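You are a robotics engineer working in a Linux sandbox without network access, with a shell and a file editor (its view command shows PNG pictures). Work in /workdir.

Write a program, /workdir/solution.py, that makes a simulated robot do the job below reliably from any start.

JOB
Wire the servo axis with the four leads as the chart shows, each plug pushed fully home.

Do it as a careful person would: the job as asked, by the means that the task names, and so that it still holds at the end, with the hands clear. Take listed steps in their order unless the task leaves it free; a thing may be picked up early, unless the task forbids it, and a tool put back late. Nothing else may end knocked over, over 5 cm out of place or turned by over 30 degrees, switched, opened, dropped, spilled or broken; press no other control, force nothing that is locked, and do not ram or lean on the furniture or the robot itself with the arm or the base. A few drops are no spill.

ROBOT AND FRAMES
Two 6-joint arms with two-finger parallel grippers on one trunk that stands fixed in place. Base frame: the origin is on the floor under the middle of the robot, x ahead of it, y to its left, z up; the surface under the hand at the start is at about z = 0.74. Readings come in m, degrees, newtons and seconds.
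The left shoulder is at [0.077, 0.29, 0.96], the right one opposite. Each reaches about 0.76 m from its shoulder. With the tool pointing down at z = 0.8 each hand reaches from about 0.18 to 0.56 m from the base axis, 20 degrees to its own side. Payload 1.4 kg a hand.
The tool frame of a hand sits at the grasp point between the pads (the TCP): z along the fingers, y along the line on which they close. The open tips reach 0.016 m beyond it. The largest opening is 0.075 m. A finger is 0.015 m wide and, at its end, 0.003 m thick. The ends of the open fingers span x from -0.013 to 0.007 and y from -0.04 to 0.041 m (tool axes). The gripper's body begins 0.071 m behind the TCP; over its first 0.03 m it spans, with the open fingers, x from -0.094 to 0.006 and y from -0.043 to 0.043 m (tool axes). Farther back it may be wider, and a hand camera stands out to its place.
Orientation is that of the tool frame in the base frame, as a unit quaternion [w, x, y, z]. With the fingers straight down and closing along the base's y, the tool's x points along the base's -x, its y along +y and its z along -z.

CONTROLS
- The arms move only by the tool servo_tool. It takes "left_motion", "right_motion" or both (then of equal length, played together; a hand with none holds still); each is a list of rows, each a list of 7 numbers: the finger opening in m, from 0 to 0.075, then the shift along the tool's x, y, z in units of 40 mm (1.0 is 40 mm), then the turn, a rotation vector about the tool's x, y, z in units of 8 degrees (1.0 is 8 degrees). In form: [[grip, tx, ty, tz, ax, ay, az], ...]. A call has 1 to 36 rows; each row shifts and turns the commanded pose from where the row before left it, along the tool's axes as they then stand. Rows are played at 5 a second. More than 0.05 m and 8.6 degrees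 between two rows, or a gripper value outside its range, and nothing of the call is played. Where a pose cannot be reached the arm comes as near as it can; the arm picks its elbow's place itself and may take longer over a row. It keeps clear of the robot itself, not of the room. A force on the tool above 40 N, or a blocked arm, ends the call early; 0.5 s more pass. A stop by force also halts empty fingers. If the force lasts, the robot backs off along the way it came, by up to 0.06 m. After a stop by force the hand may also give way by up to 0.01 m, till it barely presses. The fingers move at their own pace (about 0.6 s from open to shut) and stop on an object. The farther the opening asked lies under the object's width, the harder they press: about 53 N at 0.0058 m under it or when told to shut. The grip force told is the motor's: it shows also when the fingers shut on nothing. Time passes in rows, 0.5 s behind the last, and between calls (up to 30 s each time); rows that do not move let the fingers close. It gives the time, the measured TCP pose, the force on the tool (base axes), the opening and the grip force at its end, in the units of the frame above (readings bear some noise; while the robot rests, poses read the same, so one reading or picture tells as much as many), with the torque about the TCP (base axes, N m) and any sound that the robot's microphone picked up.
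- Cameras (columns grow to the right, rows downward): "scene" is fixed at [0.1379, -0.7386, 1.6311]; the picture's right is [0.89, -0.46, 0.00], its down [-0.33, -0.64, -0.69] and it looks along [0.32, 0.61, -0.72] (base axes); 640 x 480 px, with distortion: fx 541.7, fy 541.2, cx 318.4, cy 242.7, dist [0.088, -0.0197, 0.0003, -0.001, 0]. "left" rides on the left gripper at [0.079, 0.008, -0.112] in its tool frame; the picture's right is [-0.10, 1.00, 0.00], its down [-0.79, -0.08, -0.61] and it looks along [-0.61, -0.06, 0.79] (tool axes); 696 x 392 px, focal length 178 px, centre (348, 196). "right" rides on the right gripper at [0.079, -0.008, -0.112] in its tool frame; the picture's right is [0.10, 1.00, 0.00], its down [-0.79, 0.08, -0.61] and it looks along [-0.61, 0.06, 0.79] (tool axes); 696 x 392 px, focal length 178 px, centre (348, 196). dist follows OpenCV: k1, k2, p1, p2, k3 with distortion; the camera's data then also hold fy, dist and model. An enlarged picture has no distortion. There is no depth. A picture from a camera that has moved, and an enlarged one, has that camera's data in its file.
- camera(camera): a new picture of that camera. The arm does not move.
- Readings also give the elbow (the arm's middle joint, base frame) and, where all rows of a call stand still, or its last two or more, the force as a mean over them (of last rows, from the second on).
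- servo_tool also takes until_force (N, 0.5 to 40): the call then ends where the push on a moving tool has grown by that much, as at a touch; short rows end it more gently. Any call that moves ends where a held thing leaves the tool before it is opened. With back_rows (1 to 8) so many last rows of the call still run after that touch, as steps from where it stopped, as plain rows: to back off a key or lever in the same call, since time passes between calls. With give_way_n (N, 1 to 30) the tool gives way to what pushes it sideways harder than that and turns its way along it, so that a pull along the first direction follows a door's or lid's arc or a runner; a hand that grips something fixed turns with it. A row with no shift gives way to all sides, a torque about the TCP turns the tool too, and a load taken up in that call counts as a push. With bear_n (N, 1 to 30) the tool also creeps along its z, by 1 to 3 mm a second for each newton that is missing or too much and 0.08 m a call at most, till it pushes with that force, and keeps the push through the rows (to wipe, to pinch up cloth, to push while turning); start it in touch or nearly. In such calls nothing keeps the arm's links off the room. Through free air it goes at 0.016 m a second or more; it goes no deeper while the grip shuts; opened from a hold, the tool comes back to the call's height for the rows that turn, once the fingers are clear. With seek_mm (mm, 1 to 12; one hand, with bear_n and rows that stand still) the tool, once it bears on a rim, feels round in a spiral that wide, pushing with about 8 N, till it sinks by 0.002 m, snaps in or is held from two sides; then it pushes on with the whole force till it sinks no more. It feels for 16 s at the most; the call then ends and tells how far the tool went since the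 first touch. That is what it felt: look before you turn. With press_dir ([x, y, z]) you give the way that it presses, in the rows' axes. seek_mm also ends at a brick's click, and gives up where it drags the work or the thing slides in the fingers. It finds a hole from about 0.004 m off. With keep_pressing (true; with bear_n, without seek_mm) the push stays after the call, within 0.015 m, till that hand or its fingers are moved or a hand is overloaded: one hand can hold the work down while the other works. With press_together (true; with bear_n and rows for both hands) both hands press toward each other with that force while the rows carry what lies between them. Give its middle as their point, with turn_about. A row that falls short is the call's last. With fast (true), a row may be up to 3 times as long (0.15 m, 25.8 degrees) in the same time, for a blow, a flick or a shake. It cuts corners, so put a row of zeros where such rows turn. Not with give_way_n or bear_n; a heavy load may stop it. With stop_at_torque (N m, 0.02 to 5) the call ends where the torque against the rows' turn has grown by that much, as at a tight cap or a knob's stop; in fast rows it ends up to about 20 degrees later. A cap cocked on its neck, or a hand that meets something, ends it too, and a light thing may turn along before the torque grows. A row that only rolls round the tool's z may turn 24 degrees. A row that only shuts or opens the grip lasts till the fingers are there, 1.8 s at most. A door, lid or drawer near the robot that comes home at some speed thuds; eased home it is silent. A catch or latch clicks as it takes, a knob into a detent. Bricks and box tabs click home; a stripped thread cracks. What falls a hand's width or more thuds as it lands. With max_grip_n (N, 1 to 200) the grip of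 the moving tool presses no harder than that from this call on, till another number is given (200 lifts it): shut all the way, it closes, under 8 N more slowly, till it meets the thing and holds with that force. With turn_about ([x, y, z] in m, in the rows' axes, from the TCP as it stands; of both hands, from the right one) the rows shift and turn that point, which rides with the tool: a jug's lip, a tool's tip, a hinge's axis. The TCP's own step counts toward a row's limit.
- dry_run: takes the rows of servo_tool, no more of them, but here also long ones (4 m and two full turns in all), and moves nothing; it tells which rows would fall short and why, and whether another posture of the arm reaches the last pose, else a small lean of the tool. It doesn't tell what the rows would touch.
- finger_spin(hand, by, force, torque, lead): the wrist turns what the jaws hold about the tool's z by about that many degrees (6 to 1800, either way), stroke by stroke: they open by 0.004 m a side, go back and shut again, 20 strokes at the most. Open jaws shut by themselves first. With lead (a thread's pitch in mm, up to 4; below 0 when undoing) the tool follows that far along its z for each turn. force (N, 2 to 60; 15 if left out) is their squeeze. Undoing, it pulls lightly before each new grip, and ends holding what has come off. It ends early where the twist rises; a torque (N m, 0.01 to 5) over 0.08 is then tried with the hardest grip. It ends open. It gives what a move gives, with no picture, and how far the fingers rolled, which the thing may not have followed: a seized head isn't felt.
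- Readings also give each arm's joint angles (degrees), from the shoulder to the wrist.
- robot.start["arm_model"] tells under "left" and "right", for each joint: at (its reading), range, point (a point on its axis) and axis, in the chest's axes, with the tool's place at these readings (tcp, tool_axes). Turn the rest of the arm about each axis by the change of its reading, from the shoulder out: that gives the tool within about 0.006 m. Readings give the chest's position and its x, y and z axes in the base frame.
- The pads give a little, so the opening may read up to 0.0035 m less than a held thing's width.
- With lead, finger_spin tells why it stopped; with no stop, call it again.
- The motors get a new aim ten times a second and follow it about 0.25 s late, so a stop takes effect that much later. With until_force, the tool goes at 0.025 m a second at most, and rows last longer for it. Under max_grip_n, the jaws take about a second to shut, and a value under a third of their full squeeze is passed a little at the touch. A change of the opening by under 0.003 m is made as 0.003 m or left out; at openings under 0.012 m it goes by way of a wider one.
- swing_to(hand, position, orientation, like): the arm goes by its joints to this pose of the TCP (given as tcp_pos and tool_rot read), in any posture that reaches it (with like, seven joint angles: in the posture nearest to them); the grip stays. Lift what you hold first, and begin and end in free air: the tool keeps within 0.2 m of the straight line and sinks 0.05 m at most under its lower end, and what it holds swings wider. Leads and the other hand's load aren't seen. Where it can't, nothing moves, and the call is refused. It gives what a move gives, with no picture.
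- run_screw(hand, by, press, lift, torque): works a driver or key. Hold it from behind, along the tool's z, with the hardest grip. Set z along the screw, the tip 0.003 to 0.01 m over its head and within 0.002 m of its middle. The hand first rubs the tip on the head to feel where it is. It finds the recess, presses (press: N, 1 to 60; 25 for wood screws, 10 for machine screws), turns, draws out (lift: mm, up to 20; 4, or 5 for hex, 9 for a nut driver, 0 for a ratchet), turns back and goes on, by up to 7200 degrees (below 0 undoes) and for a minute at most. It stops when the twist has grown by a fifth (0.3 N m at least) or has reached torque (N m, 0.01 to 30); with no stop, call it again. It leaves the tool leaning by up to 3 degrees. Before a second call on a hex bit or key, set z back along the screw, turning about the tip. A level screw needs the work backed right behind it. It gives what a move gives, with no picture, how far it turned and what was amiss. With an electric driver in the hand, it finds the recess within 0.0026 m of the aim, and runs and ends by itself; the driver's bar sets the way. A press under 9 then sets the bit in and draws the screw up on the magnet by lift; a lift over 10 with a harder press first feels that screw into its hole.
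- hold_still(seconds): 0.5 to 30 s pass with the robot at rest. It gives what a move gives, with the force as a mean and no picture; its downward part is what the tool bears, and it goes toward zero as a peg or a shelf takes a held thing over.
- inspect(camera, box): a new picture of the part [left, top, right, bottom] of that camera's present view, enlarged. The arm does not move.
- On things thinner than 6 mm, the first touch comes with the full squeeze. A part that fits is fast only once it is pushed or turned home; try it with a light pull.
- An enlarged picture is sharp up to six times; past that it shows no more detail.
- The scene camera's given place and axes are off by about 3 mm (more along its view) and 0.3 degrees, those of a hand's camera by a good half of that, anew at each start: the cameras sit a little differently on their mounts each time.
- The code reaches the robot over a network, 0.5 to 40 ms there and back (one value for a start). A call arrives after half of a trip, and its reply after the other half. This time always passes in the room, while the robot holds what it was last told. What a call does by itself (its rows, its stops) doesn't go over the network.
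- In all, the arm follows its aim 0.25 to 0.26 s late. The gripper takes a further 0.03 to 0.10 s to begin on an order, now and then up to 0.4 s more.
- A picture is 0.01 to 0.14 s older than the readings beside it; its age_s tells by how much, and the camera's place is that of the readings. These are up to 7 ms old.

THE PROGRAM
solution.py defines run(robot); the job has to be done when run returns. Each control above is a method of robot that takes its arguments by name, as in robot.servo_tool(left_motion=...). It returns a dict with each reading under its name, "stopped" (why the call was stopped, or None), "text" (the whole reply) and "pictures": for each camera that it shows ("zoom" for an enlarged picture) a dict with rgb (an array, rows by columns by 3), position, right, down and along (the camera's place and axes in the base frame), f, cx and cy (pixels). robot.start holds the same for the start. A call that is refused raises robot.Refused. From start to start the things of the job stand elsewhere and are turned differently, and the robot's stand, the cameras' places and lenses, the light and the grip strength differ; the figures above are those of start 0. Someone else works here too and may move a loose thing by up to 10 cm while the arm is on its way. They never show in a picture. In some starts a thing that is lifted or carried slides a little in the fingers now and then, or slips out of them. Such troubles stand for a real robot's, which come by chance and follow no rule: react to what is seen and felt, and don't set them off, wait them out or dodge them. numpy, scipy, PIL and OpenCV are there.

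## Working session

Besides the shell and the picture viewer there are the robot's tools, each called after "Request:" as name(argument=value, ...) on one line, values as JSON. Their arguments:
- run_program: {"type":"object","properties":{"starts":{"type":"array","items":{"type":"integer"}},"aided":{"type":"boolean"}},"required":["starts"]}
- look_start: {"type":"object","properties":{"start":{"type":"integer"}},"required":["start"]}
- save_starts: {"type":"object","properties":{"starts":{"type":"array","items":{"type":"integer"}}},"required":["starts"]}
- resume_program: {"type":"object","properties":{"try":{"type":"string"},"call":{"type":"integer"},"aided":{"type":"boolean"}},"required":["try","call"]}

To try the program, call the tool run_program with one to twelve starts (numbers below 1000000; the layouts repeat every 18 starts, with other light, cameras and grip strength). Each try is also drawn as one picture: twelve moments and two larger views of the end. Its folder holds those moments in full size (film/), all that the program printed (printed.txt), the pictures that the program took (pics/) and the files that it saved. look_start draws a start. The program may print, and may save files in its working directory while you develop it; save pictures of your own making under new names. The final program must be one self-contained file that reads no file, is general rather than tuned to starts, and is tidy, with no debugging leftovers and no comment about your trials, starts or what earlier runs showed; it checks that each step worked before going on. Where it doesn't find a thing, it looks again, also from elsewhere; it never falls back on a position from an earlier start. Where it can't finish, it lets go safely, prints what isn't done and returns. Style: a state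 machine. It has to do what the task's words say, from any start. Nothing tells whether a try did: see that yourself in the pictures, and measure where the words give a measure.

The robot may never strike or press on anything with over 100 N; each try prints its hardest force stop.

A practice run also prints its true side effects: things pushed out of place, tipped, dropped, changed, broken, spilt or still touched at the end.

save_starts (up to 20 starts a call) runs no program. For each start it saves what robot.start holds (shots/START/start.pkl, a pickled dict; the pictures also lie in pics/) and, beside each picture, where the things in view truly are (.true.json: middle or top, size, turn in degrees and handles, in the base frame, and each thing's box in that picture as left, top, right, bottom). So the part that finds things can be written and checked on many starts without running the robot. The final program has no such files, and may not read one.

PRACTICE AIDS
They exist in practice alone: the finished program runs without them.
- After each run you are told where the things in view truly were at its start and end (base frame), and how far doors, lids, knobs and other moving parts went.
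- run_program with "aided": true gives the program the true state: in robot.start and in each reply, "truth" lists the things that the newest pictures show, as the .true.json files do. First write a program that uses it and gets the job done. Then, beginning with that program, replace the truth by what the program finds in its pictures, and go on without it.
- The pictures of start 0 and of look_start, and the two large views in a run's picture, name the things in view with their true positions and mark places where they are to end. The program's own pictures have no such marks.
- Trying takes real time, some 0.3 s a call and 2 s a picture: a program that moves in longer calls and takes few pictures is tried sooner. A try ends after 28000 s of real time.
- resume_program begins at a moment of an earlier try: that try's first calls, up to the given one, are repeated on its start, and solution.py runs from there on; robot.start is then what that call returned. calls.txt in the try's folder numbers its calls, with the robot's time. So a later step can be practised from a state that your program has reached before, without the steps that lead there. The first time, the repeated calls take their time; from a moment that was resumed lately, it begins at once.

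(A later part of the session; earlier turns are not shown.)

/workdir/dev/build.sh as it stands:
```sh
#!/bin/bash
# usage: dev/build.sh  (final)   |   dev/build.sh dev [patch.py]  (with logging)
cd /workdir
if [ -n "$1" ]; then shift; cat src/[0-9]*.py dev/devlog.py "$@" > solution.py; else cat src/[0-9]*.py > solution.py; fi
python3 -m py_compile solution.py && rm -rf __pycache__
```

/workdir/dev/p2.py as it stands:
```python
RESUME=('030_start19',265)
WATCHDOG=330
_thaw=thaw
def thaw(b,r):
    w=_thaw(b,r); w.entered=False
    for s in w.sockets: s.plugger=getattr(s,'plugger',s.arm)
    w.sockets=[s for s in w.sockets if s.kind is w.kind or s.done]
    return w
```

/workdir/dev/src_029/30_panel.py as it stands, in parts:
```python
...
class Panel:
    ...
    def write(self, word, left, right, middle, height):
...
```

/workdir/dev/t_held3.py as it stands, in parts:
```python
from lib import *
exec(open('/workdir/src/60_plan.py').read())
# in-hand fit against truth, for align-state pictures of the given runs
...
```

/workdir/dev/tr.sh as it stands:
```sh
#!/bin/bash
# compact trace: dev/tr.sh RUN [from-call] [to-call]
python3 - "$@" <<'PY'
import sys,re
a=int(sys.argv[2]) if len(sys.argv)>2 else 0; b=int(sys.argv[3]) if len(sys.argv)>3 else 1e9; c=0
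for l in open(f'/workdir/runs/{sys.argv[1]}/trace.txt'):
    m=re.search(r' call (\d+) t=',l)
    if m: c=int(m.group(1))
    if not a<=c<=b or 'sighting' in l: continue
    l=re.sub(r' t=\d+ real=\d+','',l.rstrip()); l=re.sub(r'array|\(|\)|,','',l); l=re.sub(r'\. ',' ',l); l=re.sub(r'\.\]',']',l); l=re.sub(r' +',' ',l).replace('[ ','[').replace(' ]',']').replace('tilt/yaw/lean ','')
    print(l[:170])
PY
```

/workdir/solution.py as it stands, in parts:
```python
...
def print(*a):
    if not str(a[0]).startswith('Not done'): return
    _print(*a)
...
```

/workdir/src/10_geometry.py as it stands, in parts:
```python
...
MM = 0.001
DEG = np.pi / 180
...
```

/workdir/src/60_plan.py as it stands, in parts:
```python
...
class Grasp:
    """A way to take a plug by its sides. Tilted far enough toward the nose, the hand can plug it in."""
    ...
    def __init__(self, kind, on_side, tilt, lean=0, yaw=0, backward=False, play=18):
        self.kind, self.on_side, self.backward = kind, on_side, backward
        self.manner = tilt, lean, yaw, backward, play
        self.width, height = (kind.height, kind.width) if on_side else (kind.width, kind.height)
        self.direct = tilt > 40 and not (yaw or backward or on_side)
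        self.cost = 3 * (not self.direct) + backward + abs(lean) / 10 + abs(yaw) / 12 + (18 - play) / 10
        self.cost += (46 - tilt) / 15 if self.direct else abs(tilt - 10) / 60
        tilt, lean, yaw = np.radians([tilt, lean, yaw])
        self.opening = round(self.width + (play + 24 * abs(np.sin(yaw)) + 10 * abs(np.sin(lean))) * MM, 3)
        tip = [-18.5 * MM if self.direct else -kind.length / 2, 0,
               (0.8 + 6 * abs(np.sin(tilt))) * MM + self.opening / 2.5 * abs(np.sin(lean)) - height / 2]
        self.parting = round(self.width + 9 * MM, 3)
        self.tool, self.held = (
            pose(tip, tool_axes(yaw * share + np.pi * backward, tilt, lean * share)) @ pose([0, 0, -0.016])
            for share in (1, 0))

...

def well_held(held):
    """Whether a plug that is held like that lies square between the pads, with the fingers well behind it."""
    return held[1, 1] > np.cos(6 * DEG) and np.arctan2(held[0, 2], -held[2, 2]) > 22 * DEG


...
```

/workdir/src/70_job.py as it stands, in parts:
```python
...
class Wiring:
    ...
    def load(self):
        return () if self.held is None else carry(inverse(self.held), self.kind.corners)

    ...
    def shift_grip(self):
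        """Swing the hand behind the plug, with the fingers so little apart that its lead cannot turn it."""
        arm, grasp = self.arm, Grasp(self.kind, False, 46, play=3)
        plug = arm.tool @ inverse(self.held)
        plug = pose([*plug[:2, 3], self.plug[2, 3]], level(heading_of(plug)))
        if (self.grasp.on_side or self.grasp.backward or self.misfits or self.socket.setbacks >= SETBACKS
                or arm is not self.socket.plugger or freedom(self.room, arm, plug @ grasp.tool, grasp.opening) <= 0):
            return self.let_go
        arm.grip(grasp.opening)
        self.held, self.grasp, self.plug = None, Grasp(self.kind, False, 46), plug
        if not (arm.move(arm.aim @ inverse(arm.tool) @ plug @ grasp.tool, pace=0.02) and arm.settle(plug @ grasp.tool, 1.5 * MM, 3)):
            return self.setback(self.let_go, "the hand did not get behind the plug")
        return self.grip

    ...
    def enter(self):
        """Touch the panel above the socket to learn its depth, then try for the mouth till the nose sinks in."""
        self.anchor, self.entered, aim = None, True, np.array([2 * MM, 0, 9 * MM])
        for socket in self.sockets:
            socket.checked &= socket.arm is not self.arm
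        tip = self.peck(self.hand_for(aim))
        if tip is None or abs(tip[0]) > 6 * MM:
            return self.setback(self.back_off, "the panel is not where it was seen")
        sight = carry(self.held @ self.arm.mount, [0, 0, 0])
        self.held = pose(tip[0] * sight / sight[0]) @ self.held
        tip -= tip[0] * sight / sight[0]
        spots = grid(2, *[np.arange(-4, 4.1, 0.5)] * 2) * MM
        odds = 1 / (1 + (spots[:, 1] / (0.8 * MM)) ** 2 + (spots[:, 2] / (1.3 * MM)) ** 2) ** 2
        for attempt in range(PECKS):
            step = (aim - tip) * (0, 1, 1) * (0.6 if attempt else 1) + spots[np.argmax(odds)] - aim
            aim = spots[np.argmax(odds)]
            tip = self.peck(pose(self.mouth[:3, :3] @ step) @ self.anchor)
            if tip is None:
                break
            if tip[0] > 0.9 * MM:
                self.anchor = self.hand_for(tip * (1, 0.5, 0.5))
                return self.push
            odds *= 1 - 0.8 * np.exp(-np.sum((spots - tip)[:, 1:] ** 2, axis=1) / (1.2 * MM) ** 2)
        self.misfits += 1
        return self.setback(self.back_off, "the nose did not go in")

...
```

Request:
resume_program(try="030_start19", call=265, aided=true)

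```text
start 19: the program ran to its end; ended at 665 s after 85 calls; force stops 0; side effects: rig green lead a is still touched; picture: runs/033_start19/film.png
truly, at the start (base frame, m): red power lead middle [0.436, 0.287, 0.744]; red plug middle [0.44, 0.399, 0.748], turned -26.0 degrees; red plug middle [0.521, 0.36, 0.748], turned -26.0 degrees; green network lead middle [0.551, 0.173, 0.79]; green plug middle [0.475, 0.225, 0.747], turned 17.0 degrees; yellow encoder lead middle [0.31, -0.359, 0.743]; yellow plug middle [0.292, -0.469, 0.747], turned -166.0 degrees; yellow plug middle [0.379, -0.447, 0.747], turned -166.0 degrees; orange motor lead middle [0.672, -0.328, 0.745]; orange plug middle [0.601, -0.416, 0.75], turned 164.0 degrees; orange plug middle [0.688, -0.44, 0.75], turned 165.0 degrees
truly, at the end (base frame, m): red power lead middle [0.435, 0.287, 0.744]; red plug middle [0.44, 0.399, 0.748], turned -26.0 degrees; red plug middle [0.524, 0.358, 0.748], turned -29.0 degrees; green network lead middle [0.358, -0.003, 0.807]; green plug middle [0.381, 0.132, 0.782], turned -49.0 degrees; green plug middle [0.467, -0.086, 0.785], turned -90.0 degrees; yellow encoder lead middle [0.364, -0.223, 0.77]; yellow plug middle [0.463, -0.275, 0.785], turned -90.0 degrees; yellow plug middle [0.463, -0.172, 0.785], turned -90.0 degrees; orange motor lead middle [0.362, -0.266, 0.772]; orange plug middle [0.464, -0.319, 0.785], turned -90.0 degrees; orange plug middle [0.464, -0.215, 0.785], turned -91.0 degrees; wiring chart middle [0.784, 0.002, 0.873], turned -90.0 degrees
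Traceback (most recent call last):
  File "solution.py", line 1978, in run
    state = state()
  File "solution.py", line 1926, in g
    if _time.time() - T0 > globals().get('WATCHDOG', 1900): raise RuntimeError('watchdog')
                                                            ^^^^^^^^^^^^^^^^^^^^^^^^^^^^^^
RuntimeError: watchdog

done 5 real 330s setbacks 8 align put_down enter align put_down put_down put_down put_down
```

```bash
cd /workdir; dev/tr.sh 033_start19 | grep -v '^DRAW\|^CARRY\|^GRIP\|^PUT_D' | cut -c1-130 | head -50
```

```text
resumed put_down drift 9.999999999998899e-05
SHIFT_GRIP controller NET call 267
 held 272 True tip [-16.2 0.4 -4.7] [26 0.9 0.3] w 0.0141 0.49
SHIFT_GRIP controller NET call 274
 held 279 True tip [-12.6 0.5 -7.3] [29 1 0.3] w 0.0143 0.5
SHIFT_GRIP controller NET call 281
 held 287 True tip [-8.6 0.9 -4.2] [25 -2.8 -3.8] w 0.0141 0.5
SHIFT_GRIP controller NET call 289
 held 294 True tip [-16.5 0 2.2] [47 -1 0] w 0.0141 0.4
ALIGN controller NET call 295
 held 296 True tip [-8.7 0.5 -5.2] [32 1 0.3] w 0.0141 0.44
 SETBACK the plug has slid in the fingers
 SETBACK the plug had to be laid down again
SHIFT_GRIP controller NET call 298
 held 303 True tip [-10.9 0.4 -2.4] [35 1.5 -1] w 0.0141 0.46
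ALIGN controller NET call 304
 held 305 True tip [-9.9 0.5 -2.8] [35 1 0] w 0.0141 0.45
 mouth 306 [-27.3 -0.3 4] [0.3 0.3 -1] F [-0.3 0 0.1] true [420 22 792] 1 88
ENTER controller NET call 306
 mouth 308 [7.5 -0.1 13.3] [0.4 1.3 -0.5] F [-5.8 0.6 -1.3] true [454 22 801] 1 89
 SETBACK the panel is not where it was seen
BACK_OFF controller NET call 308
 mouth 310 [-42 4.8 -15.8] [-2.7 -9 2.4] F [-1.7 0.7 -0.2] true [406 28 776] -2 79
ALIGN controller NET call 311
 held 312 True tip [-7.9 0.5 -3.5] [36 1 -0] w 0.0141 0.46
 SETBACK the plug has slid in the fingers
 SETBACK the plug had to be laid down again
SHIFT_GRIP controller NET call 314
LET_GO controller NET call 314
FIND controller NET call 316
 plug 319 [346.8 39.6 743.9] [54.1 1.2 0.5] true [[337 45 747] 55.0 90]
 grasp 10 0 0 False 18 False true [[337 45 747] 55.0 90 [467 -86 785] 0.0 90]
REACH controller NET call 319
 plug 321 [346.7 39.1 745.2] [53.6 0.1 0.5] true [[337 45 747] 55.0 90]
 held 326 True tip [-15.1 0.3 -6.2] [9 -0 1.3] w 0.0139 0.7
 SETBACK the plug had to be laid down again
SHIFT_GRIP controller NET call 328
 held 334 True tip [-16.8 0.4 -3.2] [26 0.9 0.3] w 0.0141 0.5
 SETBACK the plug had to be laid down again
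SHIFT_GRIP controller NET call 336
 held 342 True tip [-15.1 0.2 -7.3] [26 0.9 0.3] w 0.0141 0.49
 SETBACK the plug had to be laid down again
SHIFT_GRIP controller NET call 344
 held 350 True tip [-15.6 0.4 1.5] [49 -0.5 0] w 0.0141 0.39
Traceback most recent call last:
 File "solution.py" line 1978 in run
 state = state
 File "solution.py" line 1926 in g
 if _time.time - T0 > globals.get'WATCHDOG' 1900: raise RuntimeError'watchdog'
 ^^^^^^^^^^^^^^^^^^^^^^^^^^^^^^
```

```bash
cd /workdir/dev; cat > t_slide.py <<'E'
import pickle,glob,re,numpy as np,sys
rows=[]
for d in sorted(sum((glob.glob(f'/workdir/runs/{a}*') for a in sys.argv[1:]),[])):
    P=pickle.load(open(d+'/log.pkl','rb')); L=P['log']; base=P.get('base',0); T=open(d+'/trace.txt').read()
    for m in re.finditer(r'SHIFT_GRIP (.*) call (\d+) .*\nGRIP .* call (\d+) .*\n   held (\d+) True tip \[\s*(\S+).*?lean \[\s*(\S+).*w \S+ (\S+)',T):
        a,b,c=(int(m.group(i))-base for i in (2,3,4)); e=L[a-1]; col=e['notes']['colour']; side='left' if col in('red','green') else 'right'
        def near(e):
            t=[t for t in e['out'].get('truth',[]) if t['name']==col+' plug']; p=np.array(e['readings'][side+'_tcp_pos'])
            return min(t,key=lambda t:np.linalg.norm(p-t['centre'])) if t else None
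        t0,t1=near(e),near(L[b])
        if not(t0 and t1): continue
        h=np.radians(t0['yaw']+90); u=np.array([np.cos(h),np.sin(h),0]); u*=np.sign(u[0])
        moved=1000*(np.array(t1['centre'])-t0['centre'])@u
        rows.append((d[-10:].split('_')[0][-2:]+'_'+d.split('start')[1],m.group(4),col[0],round(-moved),round(float(m.group(5))+18.5),m.group(6),t1['tilt']-90,m.group(7)))
print(len(rows)); 
for r in rows:
    if abs(r[3])>3 or abs(r[4])>3: print(*r,end=' | ')
E
python3 t_slide.py 029 030 033
```

```text
85
29_0 54 y -4 -2 48. -1 0.68 | 29_0 175 o -7 -4 48.2 -4 0.51 | 29_0 183 o -5 -4 52.2 -7 0.58 | 29_11 52 y -6 -4 45. 2 0.62 | 29_11 134 o 2 6 46. -1 0.57 | 29_11 322 r -5 -5 40. 6 0.59 | 29_13 52 y -6 -4 46. 0 0.72 | 29_13 220 g 14 11 44. 1 0.53 | 29_2 204 g 15 11 46. 0 0.51 | 29_2 212 g 5 8 46. 0 0.56 | 29_4 284 o 10 8 42. 4 0.66 | 29_4 378 g -4 1 46. 1 0.49 | 29_5 56 y -4 -2 45. 2 0.65 | 29_5 347 r 18 0 46. 1 0.35 | 29_5 384 r 7 9 46. 0 0.63 | 29_6 241 g 5 3 46. 0 0.61 | 29_6 327 r -3 -4 39. 8 0.69 | 29_7 89 y -7 -9 39. 1 0.76 | 29_7 240 g -5 -3 46. 0 0.51 | 29_7 333 r 6 8 45. 1 0.67 | 29_7 340 r 6 5 46. 0 0.68 | 29_8 209 g 5 10 51. -5 0.54 | 30_13 52 y -8 -7 47. -1 0.69 | 30_13 325 r -6 -7 39. 7 0.68 | 30_14 239 o 2 4 56.8 -11 0.59 | 30_14 254 o 21 0 46. -20 0.3 | 30_14 361 g -8 -5 46. 1 0.53 | 30_15 250 g -7 -8 46. 0 0.53 | 30_15 345 r 9 10 47. 0 0.67 | 30_15 352 r 4 3 47. 0 0.68 | 30_16 325 r -5 -5 43.9 2 0.65 | 30_17 282 g -5 -1 47. 0 0.51 | 30_17 422 r -4 -1 46. 1 0.59 | 30_19 282 g 4 3 25. 20 0.59 | 30_19 289 g 3 6 28. 18 0.5 | 30_19 296 g 8 2 30. 14 0.48 | 30_19 305 g -2 4 35. 11 0.55 | 30_19 319 g -10 -12 57. 0 0.54 | 30_19 410 r -7 -5 46. 0 0.64 | 30_21 317 r 6 6 46. 0 0.66 | 30_4 112 y -8 -6 51. -4 0.65 | 30_4 154 o 4 3 41. 5 0.64 | 30_4 164 o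 -6 -1 39.9 7 0.67 | 30_4 297 g -4 -2 46. 0 0.52 | 30_8 214 g 3 6 50. -4 0.53 | 33_19 279 g 2 6 29. 17 0.5 | 33_19 287 g 20 10 25. 19 0.5 | 33_19 294 g 7 2 47. 13 0.4 | 33_19 303 g 8 8 35. 8 0.46 | 33_19 334 g 4 2 26. 20 0.5 | 33_19 350 g 14 3 49. 15 0.39 | 
```

```bash
cd /workdir; python3 - <<'E'
def sub(f,a,b,n=1):
    s=open(f).read(); assert s.count(a)==n,(f,a,s.count(a)); open(f,'w').write(s.replace(a,b))
J='src/70_job.py'; R='src/60_plan.py'
sub(R,'self.direct = tilt > 40 and','self.direct = tilt > 30 and')
sub(R,'tip = [-18.5 * MM if self.direct','tip = [np.interp(tilt / DEG, (33, 42), (-24, -18.5)) * MM if self.direct')
sub(J,'''        """Swing the hand behind the plug, with the fingers so little apart that its lead cannot turn it."""
        arm, grasp = self.arm, Grasp(self.kind, False, 46, play=3)
''','''        """Swing the hand behind the plug, with the fingers so little apart that its lead cannot turn it.

        A lead that rises behind the plug is pushed by the hand and spoils the grip; a steeper hand clears it.
        """
        tilt = 33 if len(self.socket.layings) % 3 != 1 and self.grasp.direct and not well_held(self.held, 40) else 46
        arm, grasp = self.arm, Grasp(self.kind, False, tilt, play=3)
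''')
sub(J,'None, Grasp(self.kind, False, 46), plug','None, Grasp(self.kind, False, tilt), plug')
sub(R,'''def well_held(held):
    """Whether a plug that is held like that lies square between the pads, with the fingers well behind it."""''','''def well_held(held, tilt=22):
    """Whether a plug that is held like that lies square between the pads, with the fingers tilted at least so far."""''')
sub(R,'> 22 * DEG','> tilt * DEG')
sub(J,'abs(tip[0]) > 6 * MM','abs(tip[0]) > 8 * MM')
E
dev/build.sh dev dev/p2.py
```

```text
(no output)
```

Request:
resume_program(try="030_start19", call=265, aided=true)

```text
start 19: the program ran to its end; ended at 665 s after 72 calls; force stops 0; side effects: rig green lead a is still touched; rig green lead is still touched; picture: runs/034_start19/film.png
truly, at the start (base frame, m): red power lead middle [0.436, 0.287, 0.744]; red plug middle [0.44, 0.399, 0.748], turned -26.0 degrees; red plug middle [0.521, 0.36, 0.748], turned -26.0 degrees; green network lead middle [0.551, 0.173, 0.79]; green plug middle [0.475, 0.225, 0.747], turned 17.0 degrees; yellow encoder lead middle [0.31, -0.359, 0.743]; yellow plug middle [0.292, -0.469, 0.747], turned -166.0 degrees; yellow plug middle [0.379, -0.447, 0.747], turned -166.0 degrees; orange motor lead middle [0.672, -0.328, 0.745]; orange plug middle [0.601, -0.416, 0.75], turned 164.0 degrees; orange plug middle [0.688, -0.44, 0.75], turned 165.0 degrees
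truly, at the end (base frame, m): red power lead middle [0.435, 0.287, 0.744]; red plug middle [0.44, 0.399, 0.748], turned -26.0 degrees; green network lead middle [0.38, -0.044, 0.813]; green plug middle [0.468, 0.022, 0.785], turned -89.0 degrees; green plug middle [0.467, -0.086, 0.785], turned -90.0 degrees; yellow encoder lead middle [0.364, -0.223, 0.77]; yellow plug middle [0.463, -0.275, 0.785], turned -90.0 degrees; yellow plug middle [0.463, -0.172, 0.785], turned -90.0 degrees; orange motor lead middle [0.362, -0.266, 0.772]; orange plug middle [0.464, -0.319, 0.785], turned -90.0 degrees; orange plug middle [0.464, -0.215, 0.785], turned -91.0 degrees; wiring chart middle [0.784, 0.002, 0.873], turned -90.0 degrees
Traceback (most recent call last):
  File "solution.py", line 1982, in run
    state = state()
  File "solution.py", line 1934, in g
    r = f(self, *a, **k)
  File "solution.py", line 1930, in g
    if _time.time() - T0 > globals().get('WATCHDOG', 1900): raise RuntimeError('watchdog')
                                                            ^^^^^^^^^^^^^^^^^^^^^^^^^^^^^^
RuntimeError: watchdog

done 5 real 332s setbacks 2 check check
```

```bash
cd /workdir; dev/tr.sh 034_start19 | grep -v '^DRAW\|^CARRY\|^GRIP\|^PUT_D' | cut -c1-130 | head -40
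```

```text
resumed put_down drift 9.999999999998899e-05
SHIFT_GRIP controller NET call 267
 held 273 True tip [-13.6 0.2 -6.3] [26 0.9 0.3] w 0.0141 0.5
SHIFT_GRIP controller NET call 275
 held 283 True tip [-17.3 0.5 -3.8] [29 2 0.1] w 0.0141 0.48
ALIGN controller NET call 284
 held 285 True tip [-20.4 0.3 -2] [27 1 0] w 0.0141 0.51
 mouth 286 [-24.7 0.5 1] [0.7 2.2 0.1] F [-0.1 0.4 0.8] true [428 23 786] 3 91
ENTER controller NET call 286
 mouth 288 [1.9 -1.9 10.2] [-0.2 0.4 0.2] F [-5.5 -0.5 0.6] true [454 21 796] 2 90
 mouth 290 [0.3 0.6 0.7] [0.1 0.3 0] F [-6.8 0.1 -0.4] true [455 23 786] 2 89
 mouth 292 [0.3 0.9 -0.6] [0.2 0.4 -0.1] F [-10 3 0.5] true [455 24 784] 2 90
 mouth 294 [3.4 -1.2 0.4] [0.1 1.2 -0.3] F [-4.5 -0.1 -1.5] true [458 22 785] 2 90
PUSH controller NET call 294
 mouth 296 [6.8 -1.2 0.4] [0.2 0.8 -0.3] F [-5.7 0.9 -0.2] true [461 21 785] 2 90
RELEASE controller NET call 296
 after [463 22 785] 2 90 [467 -86 785] 0 90
CHECK controller NET call 299
 proud 301 4.5 0.71
 SETBACK the plug is not fully home
REGRIP controller NET call 301
 held 305 True tip [-21 0.4 2.1] [57 1.5 -0.3] w 0.0139 0.51
PUSH controller NET call 305
 mouth 307 [10.9 -0.8 -9.5] [-1.5 -10.3 0] F [-3.2 -1.1 -1.5] true [462 22 784] -1 93
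 mouth 309 [12 -0.9 -4.2] [-0.7 -0.1 -0.1] F [-4 -1.6 1.2] true [462 22 783] 0 96
 mouth 311 [12 -0.9 -4.2] [-0.6 -0.3 -0.2] F [-4.4 0.5 2.8] true [462 22 783] 0 95
 mouth 313 [12 -0.9 -4.2] [-0.4 -0.6 -0.2] F [-4 -1 2.6] true [462 22 784] 1 95
 mouth 315 [12 -1 -4.2] [-0.5 -0.6 -0.3] F [-5.7 0.2 2.8] true [462 22 784] 1 95
RELEASE controller NET call 315
 after [462 22 784] 1 93 [467 -86 785] 0 90
CHECK controller NET call 318
 proud 320 6.75 0.76
 SETBACK the plug is not fully home
REGRIP controller NET call 320
 held 327 True tip [-19.6 0.2 -1.3] [43 1.5 -1.2] w 0.0139 0.49
PUSH controller NET call 327
 mouth 329 [7.4 -0.6 0.3] [-1.6 3.6 1.2] F [-5.8 -1.1 0.6] true [462 22 784] -1 93
 mouth 331 [8.8 -0.7 0.2] [0.1 0.3 -0.5] F [-4 -0.7 -1.6] true [463 22 785] 1 90
 mouth 333 [9.5 -0.7 0.2] [0 0.3 -0.5] F [-3.8 -1.6 -0.9] true [464 22 785] 1 90
 mouth 335 [11.3 -0.7 0.2] [-0.1 0.4 -0.3] F [-4.7 -1.4 -1.2] true [465 22 785] 1 90
```

```bash
cd /workdir && wc -l src/*.py && cat dev/build.sh && cat dev/p1.py && dev/build.sh && python3 -c "import ast;ast.parse(open('solution.py').read())" && ls
```

```text
  159 src/10_geometry.py
   67 src/20_view.py
  183 src/30_panel.py
  349 src/40_plug.py
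   46 src/42_chart.py
   59 src/45_room.py
  170 src/50_arm.py
  126 src/60_plan.py
  713 src/70_job.py
 1872 total
#!/bin/bash
# usage: dev/build.sh  (final)   |   dev/build.sh dev [patch.py]  (with logging)
cd /workdir
if [ -n "$1" ]; then shift; cat src/[0-9]*.py dev/devlog.py "$@" > solution.py; else cat src/[0-9]*.py > solution.py; fi
python3 -m py_compile solution.py && rm -rf __pycache__
SETBACKS = 14
dev
pics
runs
shots
solution.py
src
start0
v
```

```bash
cd /workdir && sed -n 1,420p src/70_job.py
```

```text
# ---------------------------------------------------------------- the job

# where the hand looks at the panel from to calibrate itself: place (from the row's middle, toward
# the arm's own side), heading, tilt and lean, and the place along the row that it looks at
SIGHTINGS = (((-0.12, 0.22, 0.11), -45, 35, 0, 0.08), ((-0.06, 0.26, 0.12), 0, 10, 0, 0.17),
             ((-0.14, 0.10, 0.17), 0, 18, -20, 0.06), ((-0.09, 0.10, 0.08), 0, 45, 22, 0.08),
             ((-0.10, 0.04, 0.10), 28, 25, 0, 0.09), ((-0.06, -0.06, 0.07), 0, 45, 0, -0.05))
STANDOFF = 0.025
RUN_UP = 0.015
TOUCH = 6
PECKS = 10
PUSHES = (6, 12, 16, 19, 22, 25, 27)
SETBACKS = 24


class Socket:
    """A socket that the chart wants a plug in; its twin takes the lead's other end.

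    The arm on the lead's side fetches the plug. It plugs it in too, unless the socket is beyond its reach.
    """

    def __init__(self, name, kind, arm):
        self.name, self.kind, self.arm, self.plugger, self.twin = name, kind, arm, arm, None
        self.y = SOCKETS[name][0] * MM
        self.offset = pose([0, self.y, 0])
        self.done = self.checked = False
        self.setbacks, self.tows, self.layings = 0, 0, []


class Wiring:
    """The state machine. Each state is a method that returns the next one."""

    def __init__(self, robot):
        self.link = Link(robot)
        self.arms = [Arm(self.link, side) for side in ("left", "right")]
        self.room, self.drawing = Room(), Panel()
        self.panel, self.sockets, self.socket = None, [], None
        self.plug = self.grasp = self.held = self.mouth = self.anchor = None
        self.towing = self.laid = self.entered = False
        self.misfits = self.errors = 0
        self.clutter, self.cables, self.failed_grasps, self.failed_pinches = [], [], [], []

    def run(self):
        state = self.survey
        while state:
            try:
                state = state()
            except Exception as error:
                state = self.recover(state, error)

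    def recover(self, state, error):
        """The state to go on with after a refused call or a computation that broke down."""
        self.errors += 1
        print(f"The step '{state.__name__}' failed: {error}")
        if self.errors > 6:
            print("Not done: the steps keep failing.")
            return None
        if self.socket is None:
            return self.survey if self.errors < 3 else self.finish
        return self.setback(self.choose if self.held is None else self.let_go, "starting afresh")

    # ---- moving and bookkeeping

    @property
    def kind(self):
        return self.socket.kind

    @property
    def home(self):
        return self.panel @ self.socket.offset

    @property
    def outward(self):
        """The sign of y toward the side that the lead comes from."""
        return self.socket.arm.sign

    @property
    def row_end(self):
        return ROW_MIDDLE + self.outward * ROW_HALF

    @property
    def load(self):
        return () if self.held is None else carry(inverse(self.held), self.kind.corners)

    def on_panel(self, plug):
        """Where the plug's middle is in the panel's frame."""
        return carry(inverse(self.panel) @ plug, self.kind.middle)

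    def go(self, goal, lowest=TRAVEL_Z, pace=0.035, **options):
        poses = route(self.room, self.arm, goal, self.load, lowest, pace)
        arrived = poses is not None and self.arm.play(poses, rest=1, **options)
        if arrived and self.held is None and goal[2, 3] > TRAVEL_Z:
            self.arm.catch_up()
        return arrived

    def look_down(self, point, distance, heading, tilts=(0, 15, 30, 45)):
        return any(self.go(target) for target in vantage(self.room, self.arm, point, distance, heading, tilts))

    def come_down(self, target):
        """Lower the hand from above the pose into it."""
        arm = self.arm
        bias = arm.aim @ inverse(arm.tool)
        return (arm.move(bias @ raised(target, 0.022), bias @ target, pace=0.01)
                and arm.settle(target, 1.5 * MM, tries=3))

    def park(self):
        self.arm.opening = 0.04
        return any(self.go(pose([0.31, self.arm.sign * 0.46, height], tool_axes(self.arm.sign * 45 * DEG, 15 * DEG)))
                   for height in (0.94, 0.92, 0.96))

    def use(self, arm):
        if arm is not self.arm:
            self.park()
            self.arm = arm

    def setback(self, state, why):
        """Count a failed step against the socket and go on with that state, or give the socket up."""
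        print(f"{self.socket.name}: {why}.")
        self.socket.setbacks += 1
        if self.socket.setbacks < SETBACKS or state in (self.let_go, self.back_off, self.shift_grip):
            return state
        return self.choose if self.held is None else self.put_down

    # ---- looking

    def see_panel(self, at, zoom, reach):
        view = self.arm.look(at, zoom)
        return view, self.drawing.locate(view, inverse(view.camera) @ self.panel, reach, 4)

    def see_plug(self, place, expected=None):
        """The pose of the plug that lies at about that place, from a close look; None if there is none."""
        view = self.arm.look(place, np.clip(24 * np.linalg.norm(place - self.arm.camera[:3, 3]), 2.5, 6))
        ground = Ground(view, self.kind, self.room, place, 0.03, MM)
        plug = ground.plug(expected)
        half_hidden = plug is None and expected is not None and ground.likeness(expected) > -0.1
        return expected if half_hidden else plug

    def see_held(self):
        """Measure how the plug sits between the fingers; False if it is no longer there."""
        arm = self.arm
        if abs(arm.reading("grip_width") - self.grasp.width) > 4 * MM:
            return False
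        view = arm.look(carry(arm.tool @ inverse(self.held), self.kind.middle), 6)
        seen, clarity = held_plug(view, self.kind, inverse(squared(self.held) @ arm.mount))
        if clarity > 0.38:
            self.held = inverse(arm.mount @ seen)
        elif self.socket.setbacks < 4:
            self.misfits += 1
        return True

    def see_mouth(self, reach):
        """Measure the socket from the hand; gives where the held plug's tip is in the socket's frame, or None."""
        view, found = self.see_panel(carry(self.arm.tool @ inverse(self.held), [0.01, 0, 0]), 3, reach)
        if not found:
            return None
        self.mouth = view.camera @ found[0] @ self.socket.offset
        return carry(inverse(self.mouth) @ self.arm.tool @ inverse(self.held), [self.kind.nose, 0, 0])

    def see_seat(self):
        """How far the plug stands out of its socket, infinite if it is gone; None if the socket was not seen."""
        verdict, above = None, carry(self.home, [-0.012, 0, 0.013])
        for heading, distance in ((0, 0.2), (20, 0.2), (-20, 0.22)):
            if self.look_down(above, distance, heading * DEG, (30, 40, 20)):
                view, found = self.see_panel(above, 3.5, 12)
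                if found:
                    self.mouth = view.camera @ found[0] @ self.socket.offset
                    proud, clarity = proud_by(view, self.kind, found[0] @ self.socket.offset)
                    if clarity > 0.38:
                        return proud
                    verdict = np.inf
        return verdict

    # ---- states: getting to know the bench

    def survey(self):
        """Find the devices and the chart, and calibrate each arm against the panel."""
        self.room.put("unseen devices", np.eye(4), (0.42, -0.8, 0.7), (1, 0.8, TABLE_Z + 0.11))
        self.room.put("unseen chart", np.eye(4), (0.58, -0.5, 0.7), (1, 0.5, TABLE_Z + 0.29))
        for self.arm in self.arms:
            self.park()
        calibration, chart = Calibration(self.arms), None
        for arm in self.arms:
            self.use(arm)
            if not self.calibrate(calibration):
                print("Not done: the devices were not found.")
                return self.finish
            chart = chart or self.see_chart()
        if chart is None:
            print("Not done: the chart could not be read.")
            return self.finish
        self.room.drop("unseen")
        self.room.put("chart", chart[0], (-0.02, -0.23, -0.02), (0.2, 0.23, 0.32))
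        self.list_sockets(chart[1])
        return self.choose

    def calibrate(self, calibration):
        arm, found = self.arm, None
        for y, height, heading in ((-0.04, 0.93, 0), (0.08, 0.96, -10), (0.2, 0.96, -25), (0.3, 0.98, -40)):
            if self.go(pose([0.35, arm.sign * y, height], tool_axes(arm.sign * heading * DEG, 45 * DEG))):
                view = arm.look(carry(arm.camera, [0, -0.4, 1]), 1.8)
                if found := self.drawing.discover(view):
                    break
        if not found:
            return False
        table = np.stack(np.meshgrid(np.linspace(-0.1, -0.02, 20), np.linspace(-0.1, 0.2, 20), -SOCKET_HEIGHT), -1)
        grey = np.median(sample(view.rgb, view.pixels(found[0], table[:, :, 0])), axis=(0, 1))
        arm.balance = grey.mean() / grey
        self.learn(calibration, found)
        for place, heading, tilt, lean, along in SIGHTINGS:
            target = self.panel @ pose(np.multiply(place, (1, arm.sign, 1)) + (0, ROW_MIDDLE, 0),
                                       tool_axes(*np.radians([arm.sign * heading, tilt, arm.sign * lean])))
            if freedom(self.room, arm, target, arm.span) > 0 and self.go(target):
                _, found = self.see_panel(carry(self.panel, [0, ROW_MIDDLE + arm.sign * along, 0]), 2, 25)
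                if found:
                    self.learn(calibration, found)
        return True

    def learn(self, calibration, found):
        calibration.add(self.arm, *found)
        self.panel = calibration.panel
        self.room.drop("unseen devices")
        for index, (left, right, front, back, top) in enumerate(CASES):
            self.room.put(f"device {index}", self.panel, np.array([front, right, -60]) * MM,
                          np.array([back, left, top]) * MM)

    def see_chart(self):
        arm = self.arm
        for y, heading in ((0.02, 0), (0.14, -15), (-0.08, 10)):
            if self.go(self.panel @ pose([-0.08, ROW_MIDDLE + arm.sign * y, 0.24],
                                         tool_axes(arm.sign * heading * DEG, 62 * DEG))):
                if chart := find_chart(arm.look(carry(self.panel, [0.26, ROW_MIDDLE, 0.1]), 2.5)):
                    return chart
        return None

    def list_sockets(self, wiring):
        """Give each lead to the arm on its side. Leads, and the two ends of each, go from the row's middle outward."""
        def outward(name):
            return abs(SOCKETS[name][0] * MM - ROW_MIDDLE)

        for colour in sorted(wiring, key=lambda colour: max(map(outward, wiring[colour]))):
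            names = sorted(wiring[colour], key=outward)
            arm = self.arms[0 if SOCKETS[names[1]][0] * MM > ROW_MIDDLE else 1]
            inner, outer = (Socket(name, KINDS[colour], arm) for name in names)
            inner.twin, outer.twin = outer, inner
            self.sockets += [inner, outer]
            beyond = self.panel @ inner.offset @ pose([0.018, 0, 0]) @ Grasp(inner.kind, False, 46).held
            if arm.kinematics.posture(beyond) is None:
                inner.plugger = next(other for other in self.arms if other is not arm)

    def choose(self):
        """Take up the next socket. An arm fills all of its sockets, then looks at each of them once more."""
        if self.link.heard("pop"):
            for socket in self.sockets:
                socket.checked = False
        waiting = [socket for socket in self.sockets if not socket.checked and socket.setbacks < SETBACKS]
        if not waiting:
            return self.finish
        socket = min(waiting, key=lambda socket: (socket.arm is not self.arm, socket.done))
        self.use(socket.arm)
        self.socket, self.plug, self.laid, self.misfits, self.failed_grasps = socket, None, False, 0, []
        return self.check if socket.done else self.find

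    # ---- states: fetching a plug

    def lookouts(self):
        """Places where the free plugs may lie, likeliest first, each with a heading to look from."""
        sign, end, y = self.outward, self.row_end, self.socket.twin.y
        beside = [(0.03, end + sign * 0.1, 70), (-0.09, end + sign * 0.14, 20), (0.17, end + sign * 0.1, 10)]
        before = [(-0.1, y + sign * 0.24, 0), (-0.08, y, 0)]
        places = before + beside if self.socket.twin.done else beside + before
        if self.laid:
            places.insert(0, (*self.on_panel(self.plug)[:2], 0))
        places += [(0.02, end + sign * 0.3, 60), (-0.17, end, 60), (-0.1, y - sign * 0.2, -30), (0.25, end + sign * 0.2, 30)]
        return [(carry(self.panel, [x, y, -SOCKET_HEIGHT]), sign * heading * DEG) for x, y, heading in places]

    def search(self):
        """The lead's free plugs, from as many lookouts as it takes."""
        arm, kind, plugs, self.clutter, self.cables = self.arm, self.kind, [], [], []
        arm.opening = 0.013
        for point, heading in self.lookouts():
            if not self.look_down(point, 0.3, heading):
                continue
            view = arm.look(point, 1.15)
            grounds = {each: Ground(view, each, self.room, point, 0.25, 2 * MM) for each in KINDS.values()}
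            spots = {each: ground.thick_spots() for each, ground in grounds.items()}
            self.clutter += [place for places in spots.values() for place in places]
            self.cables += [spot for spot in grounds[kind].cable_spots()
                            if self.outward * (carry(inverse(self.panel), spot[:3, 3])[1] - ROW_MIDDLE) > -0.08]
            duds, wanted = [], 1 if self.socket.twin.done else 2
            for place in spots[kind][:8]:
                if any(kind.covers(plug, place) for plug in plugs) or any(math.dist(place, dud) < 0.02 for dud in duds):
                    continue
                plug = self.see_plug(place)
                if plug is None:
                    duds.append(place)
                elif not any(kind.covers(other, carry(plug, kind.middle)) for other in plugs):
                    plugs.append(plug)
                if len(plugs) == wanted:
                    return plugs
            if plugs and self.laid:
                break
        return plugs

    def find(self):
        """Choose a plug of the lead, and a way to take it.

        The plug that has its twin on its outer side goes in first, or the lead would cross itself. A twin that
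        lies beside the devices is towed to the front before that, or it would be dragged against them.
        """
        is_near = self.laid and abs(self.on_panel(self.plug)[1] - self.socket.y) < 0.2
        self.use(self.socket.plugger if is_near else self.socket.arm)
        plugs = self.search()
        plugs = sorted(plugs, key=lambda plug: -self.outward * sum(
            carry(inverse(upright(plug, self.kind)[0]), other[:3, 3])[1] for other in plugs))
        errands = [(plug, False) for plug in plugs]
        if plugs and not self.socket.twin.done and not self.laid and self.socket.tows < 3:
            near = min(plugs, key=lambda plug: self.on_panel(plug)[0])
            errands.insert(0 if self.on_panel(near)[0] > -0.05 else 1, (near, True))
        self.plug = None
        for self.plug, self.towing in errands:
            self.grasp = self.plan_grasp() if len(self.failed_grasps) < 3 else None
            if self.grasp:
                return self.reach
        return self.setback(self.drag, "no plug to take hold of")

    def plan_grasp(self):
        """The best way to take the plug among the other loose things; None too if it hangs at the table's edge."""
        frame, on_side = upright(self.plug, self.kind)
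        x, _, z = carry(frame, self.kind.middle)
        if x < 0.24 or z < TABLE_Z + MM:
            return None
        for index, place in enumerate(self.clutter):
            if not self.kind.covers(self.plug, place):
                self.room.put(f"loose {index}", pose(place), [-6 * MM] * 3, [6 * MM] * 3)
        grasps = [grasp for grasp in Grasp.all(self.kind, on_side) if grasp.manner not in self.failed_grasps]
        grasp = best_grasp(self.room, self.arm, frame, grasps)
        self.room.drop("loose")
        return grasp

    def missed(self, state, why):
        self.failed_grasps.append(self.grasp.manner)
        return self.setback(state, why)

    def reach(self):
        """Bring the open fingers round the plug, following it if it has been moved."""
        arm, kind, lost = self.arm, self.kind, False
        for _ in range(5):
            arm.opening, frame = self.grasp.opening, upright(self.plug, kind)[0]
            hover, place = raised(frame @ self.grasp.tool, HOVER), carry(frame, kind.middle)
            blind = lost or self.room.hides((hover @ arm.mount)[:3, 3], carry(frame, [-kind.length, 0, 0]))
            if not (self.look_down(place, 0.22, heading_of(frame)) if blind else self.hover(hover)):
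                return self.missed(self.find, "no way to the plug")
            seen = self.see_plug(place, self.plug)
            if seen is None and not blind:
                lost = True
                continue
            if seen is None:
                self.laid = False
                return self.missed(self.find, "the plug is not where it was")
            self.plug, (moved, on_side) = seen, upright(seen, kind)
            (distance, angle), target = gap(moved, frame), moved @ self.grasp.tool
            if (on_side != self.grasp.on_side or distance > 0.02 or angle > 20 * DEG
                    or freedom(self.room, arm, target, arm.opening) <= 0):
                self.grasp = self.plan_grasp()
                if self.grasp is None:
                    return self.setback(self.drag, "no room for the fingers")
            elif blind or (distance < 0.008 and angle < 10 * DEG):
                if (not blind or self.hover(raised(target, HOVER))) and self.come_down(target):
                    return self.grip
                return self.missed(self.let_go, "the fingers did not get down")
        return self.missed(self.find, "the plug's place stays unsure")

    def hover(self, goal):
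        distance, angle = gap(self.arm.aim, goal)
        return self.go(goal, lowest=TRAVEL_Z if distance > 0.025 or angle > 30 * DEG else 0)

    def grip(self):
        """Close the fingers, lift the plug and see how it is held."""
        arm = self.arm
        if abs(arm.grip(0.0) - self.grasp.width) > 3.5 * MM:
            return self.missed(self.let_go, "the fingers did not close on the plug alone")
        self.held, self.laid, self.misfits = self.grasp.held, False, 0
        self.clutter = [place for place in self.clutter if not self.kind.covers(self.plug, place)]
        if not (arm.move(raised(arm.aim, HOVER), pace=0.012) and self.see_held()):
            return self.missed(self.let_go, "the plug did not come up")
        self.failed_grasps = []
        return self.put_down if self.towing else self.draw_out

    def let_go(self):
        """Open the fingers, draw them out the way they point, and take them up."""
        arm, self.held = self.arm, None
        arm.grip(self.grasp.opening)
        back = arm.aim @ pose([0, 0, -0.025])
        if freedom(self.room, arm, back, arm.opening) <= 0:
            back = raised(arm.aim, 0.015)
        arm.move(back, raised(back, 0.02), pace=0.012)
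        if self.entered:
            return self.check
        return self.find if self.socket.setbacks < SETBACKS else self.choose

    def draw_out(self):
        """Take the plug to the free table before the devices, round the end of their row."""
        arm, sign = self.arm, self.outward
        plug = arm.tool @ inverse(self.held)
        x, y, _ = self.on_panel(plug)
        if x > -0.03 and sign * (y - self.row_end) > 0:
            y = self.row_end + sign * max(sign * (y - self.row_end), 0.06)
            goals = (self.panel @ pose([-0.06, y, 0.02], level(heading)) @ self.held
                     for heading in (heading_of(plug) / 2, heading_of(plug), 0))
            goal = next((goal for goal in goals if freedom(self.room, arm, goal, arm.span) > 0), None)
            if goal is not None and not self.go(goal, pace=0.02, lowest=0):
                return self.setback(self.put_down if self.see_held() else self.let_go, "the lead did not follow")
        return self.carry_over if self.room_to_push() else self.put_down

    def resting_place(self):
        """Where in the panel's frame, and with what heading, the plug is best laid down.
```

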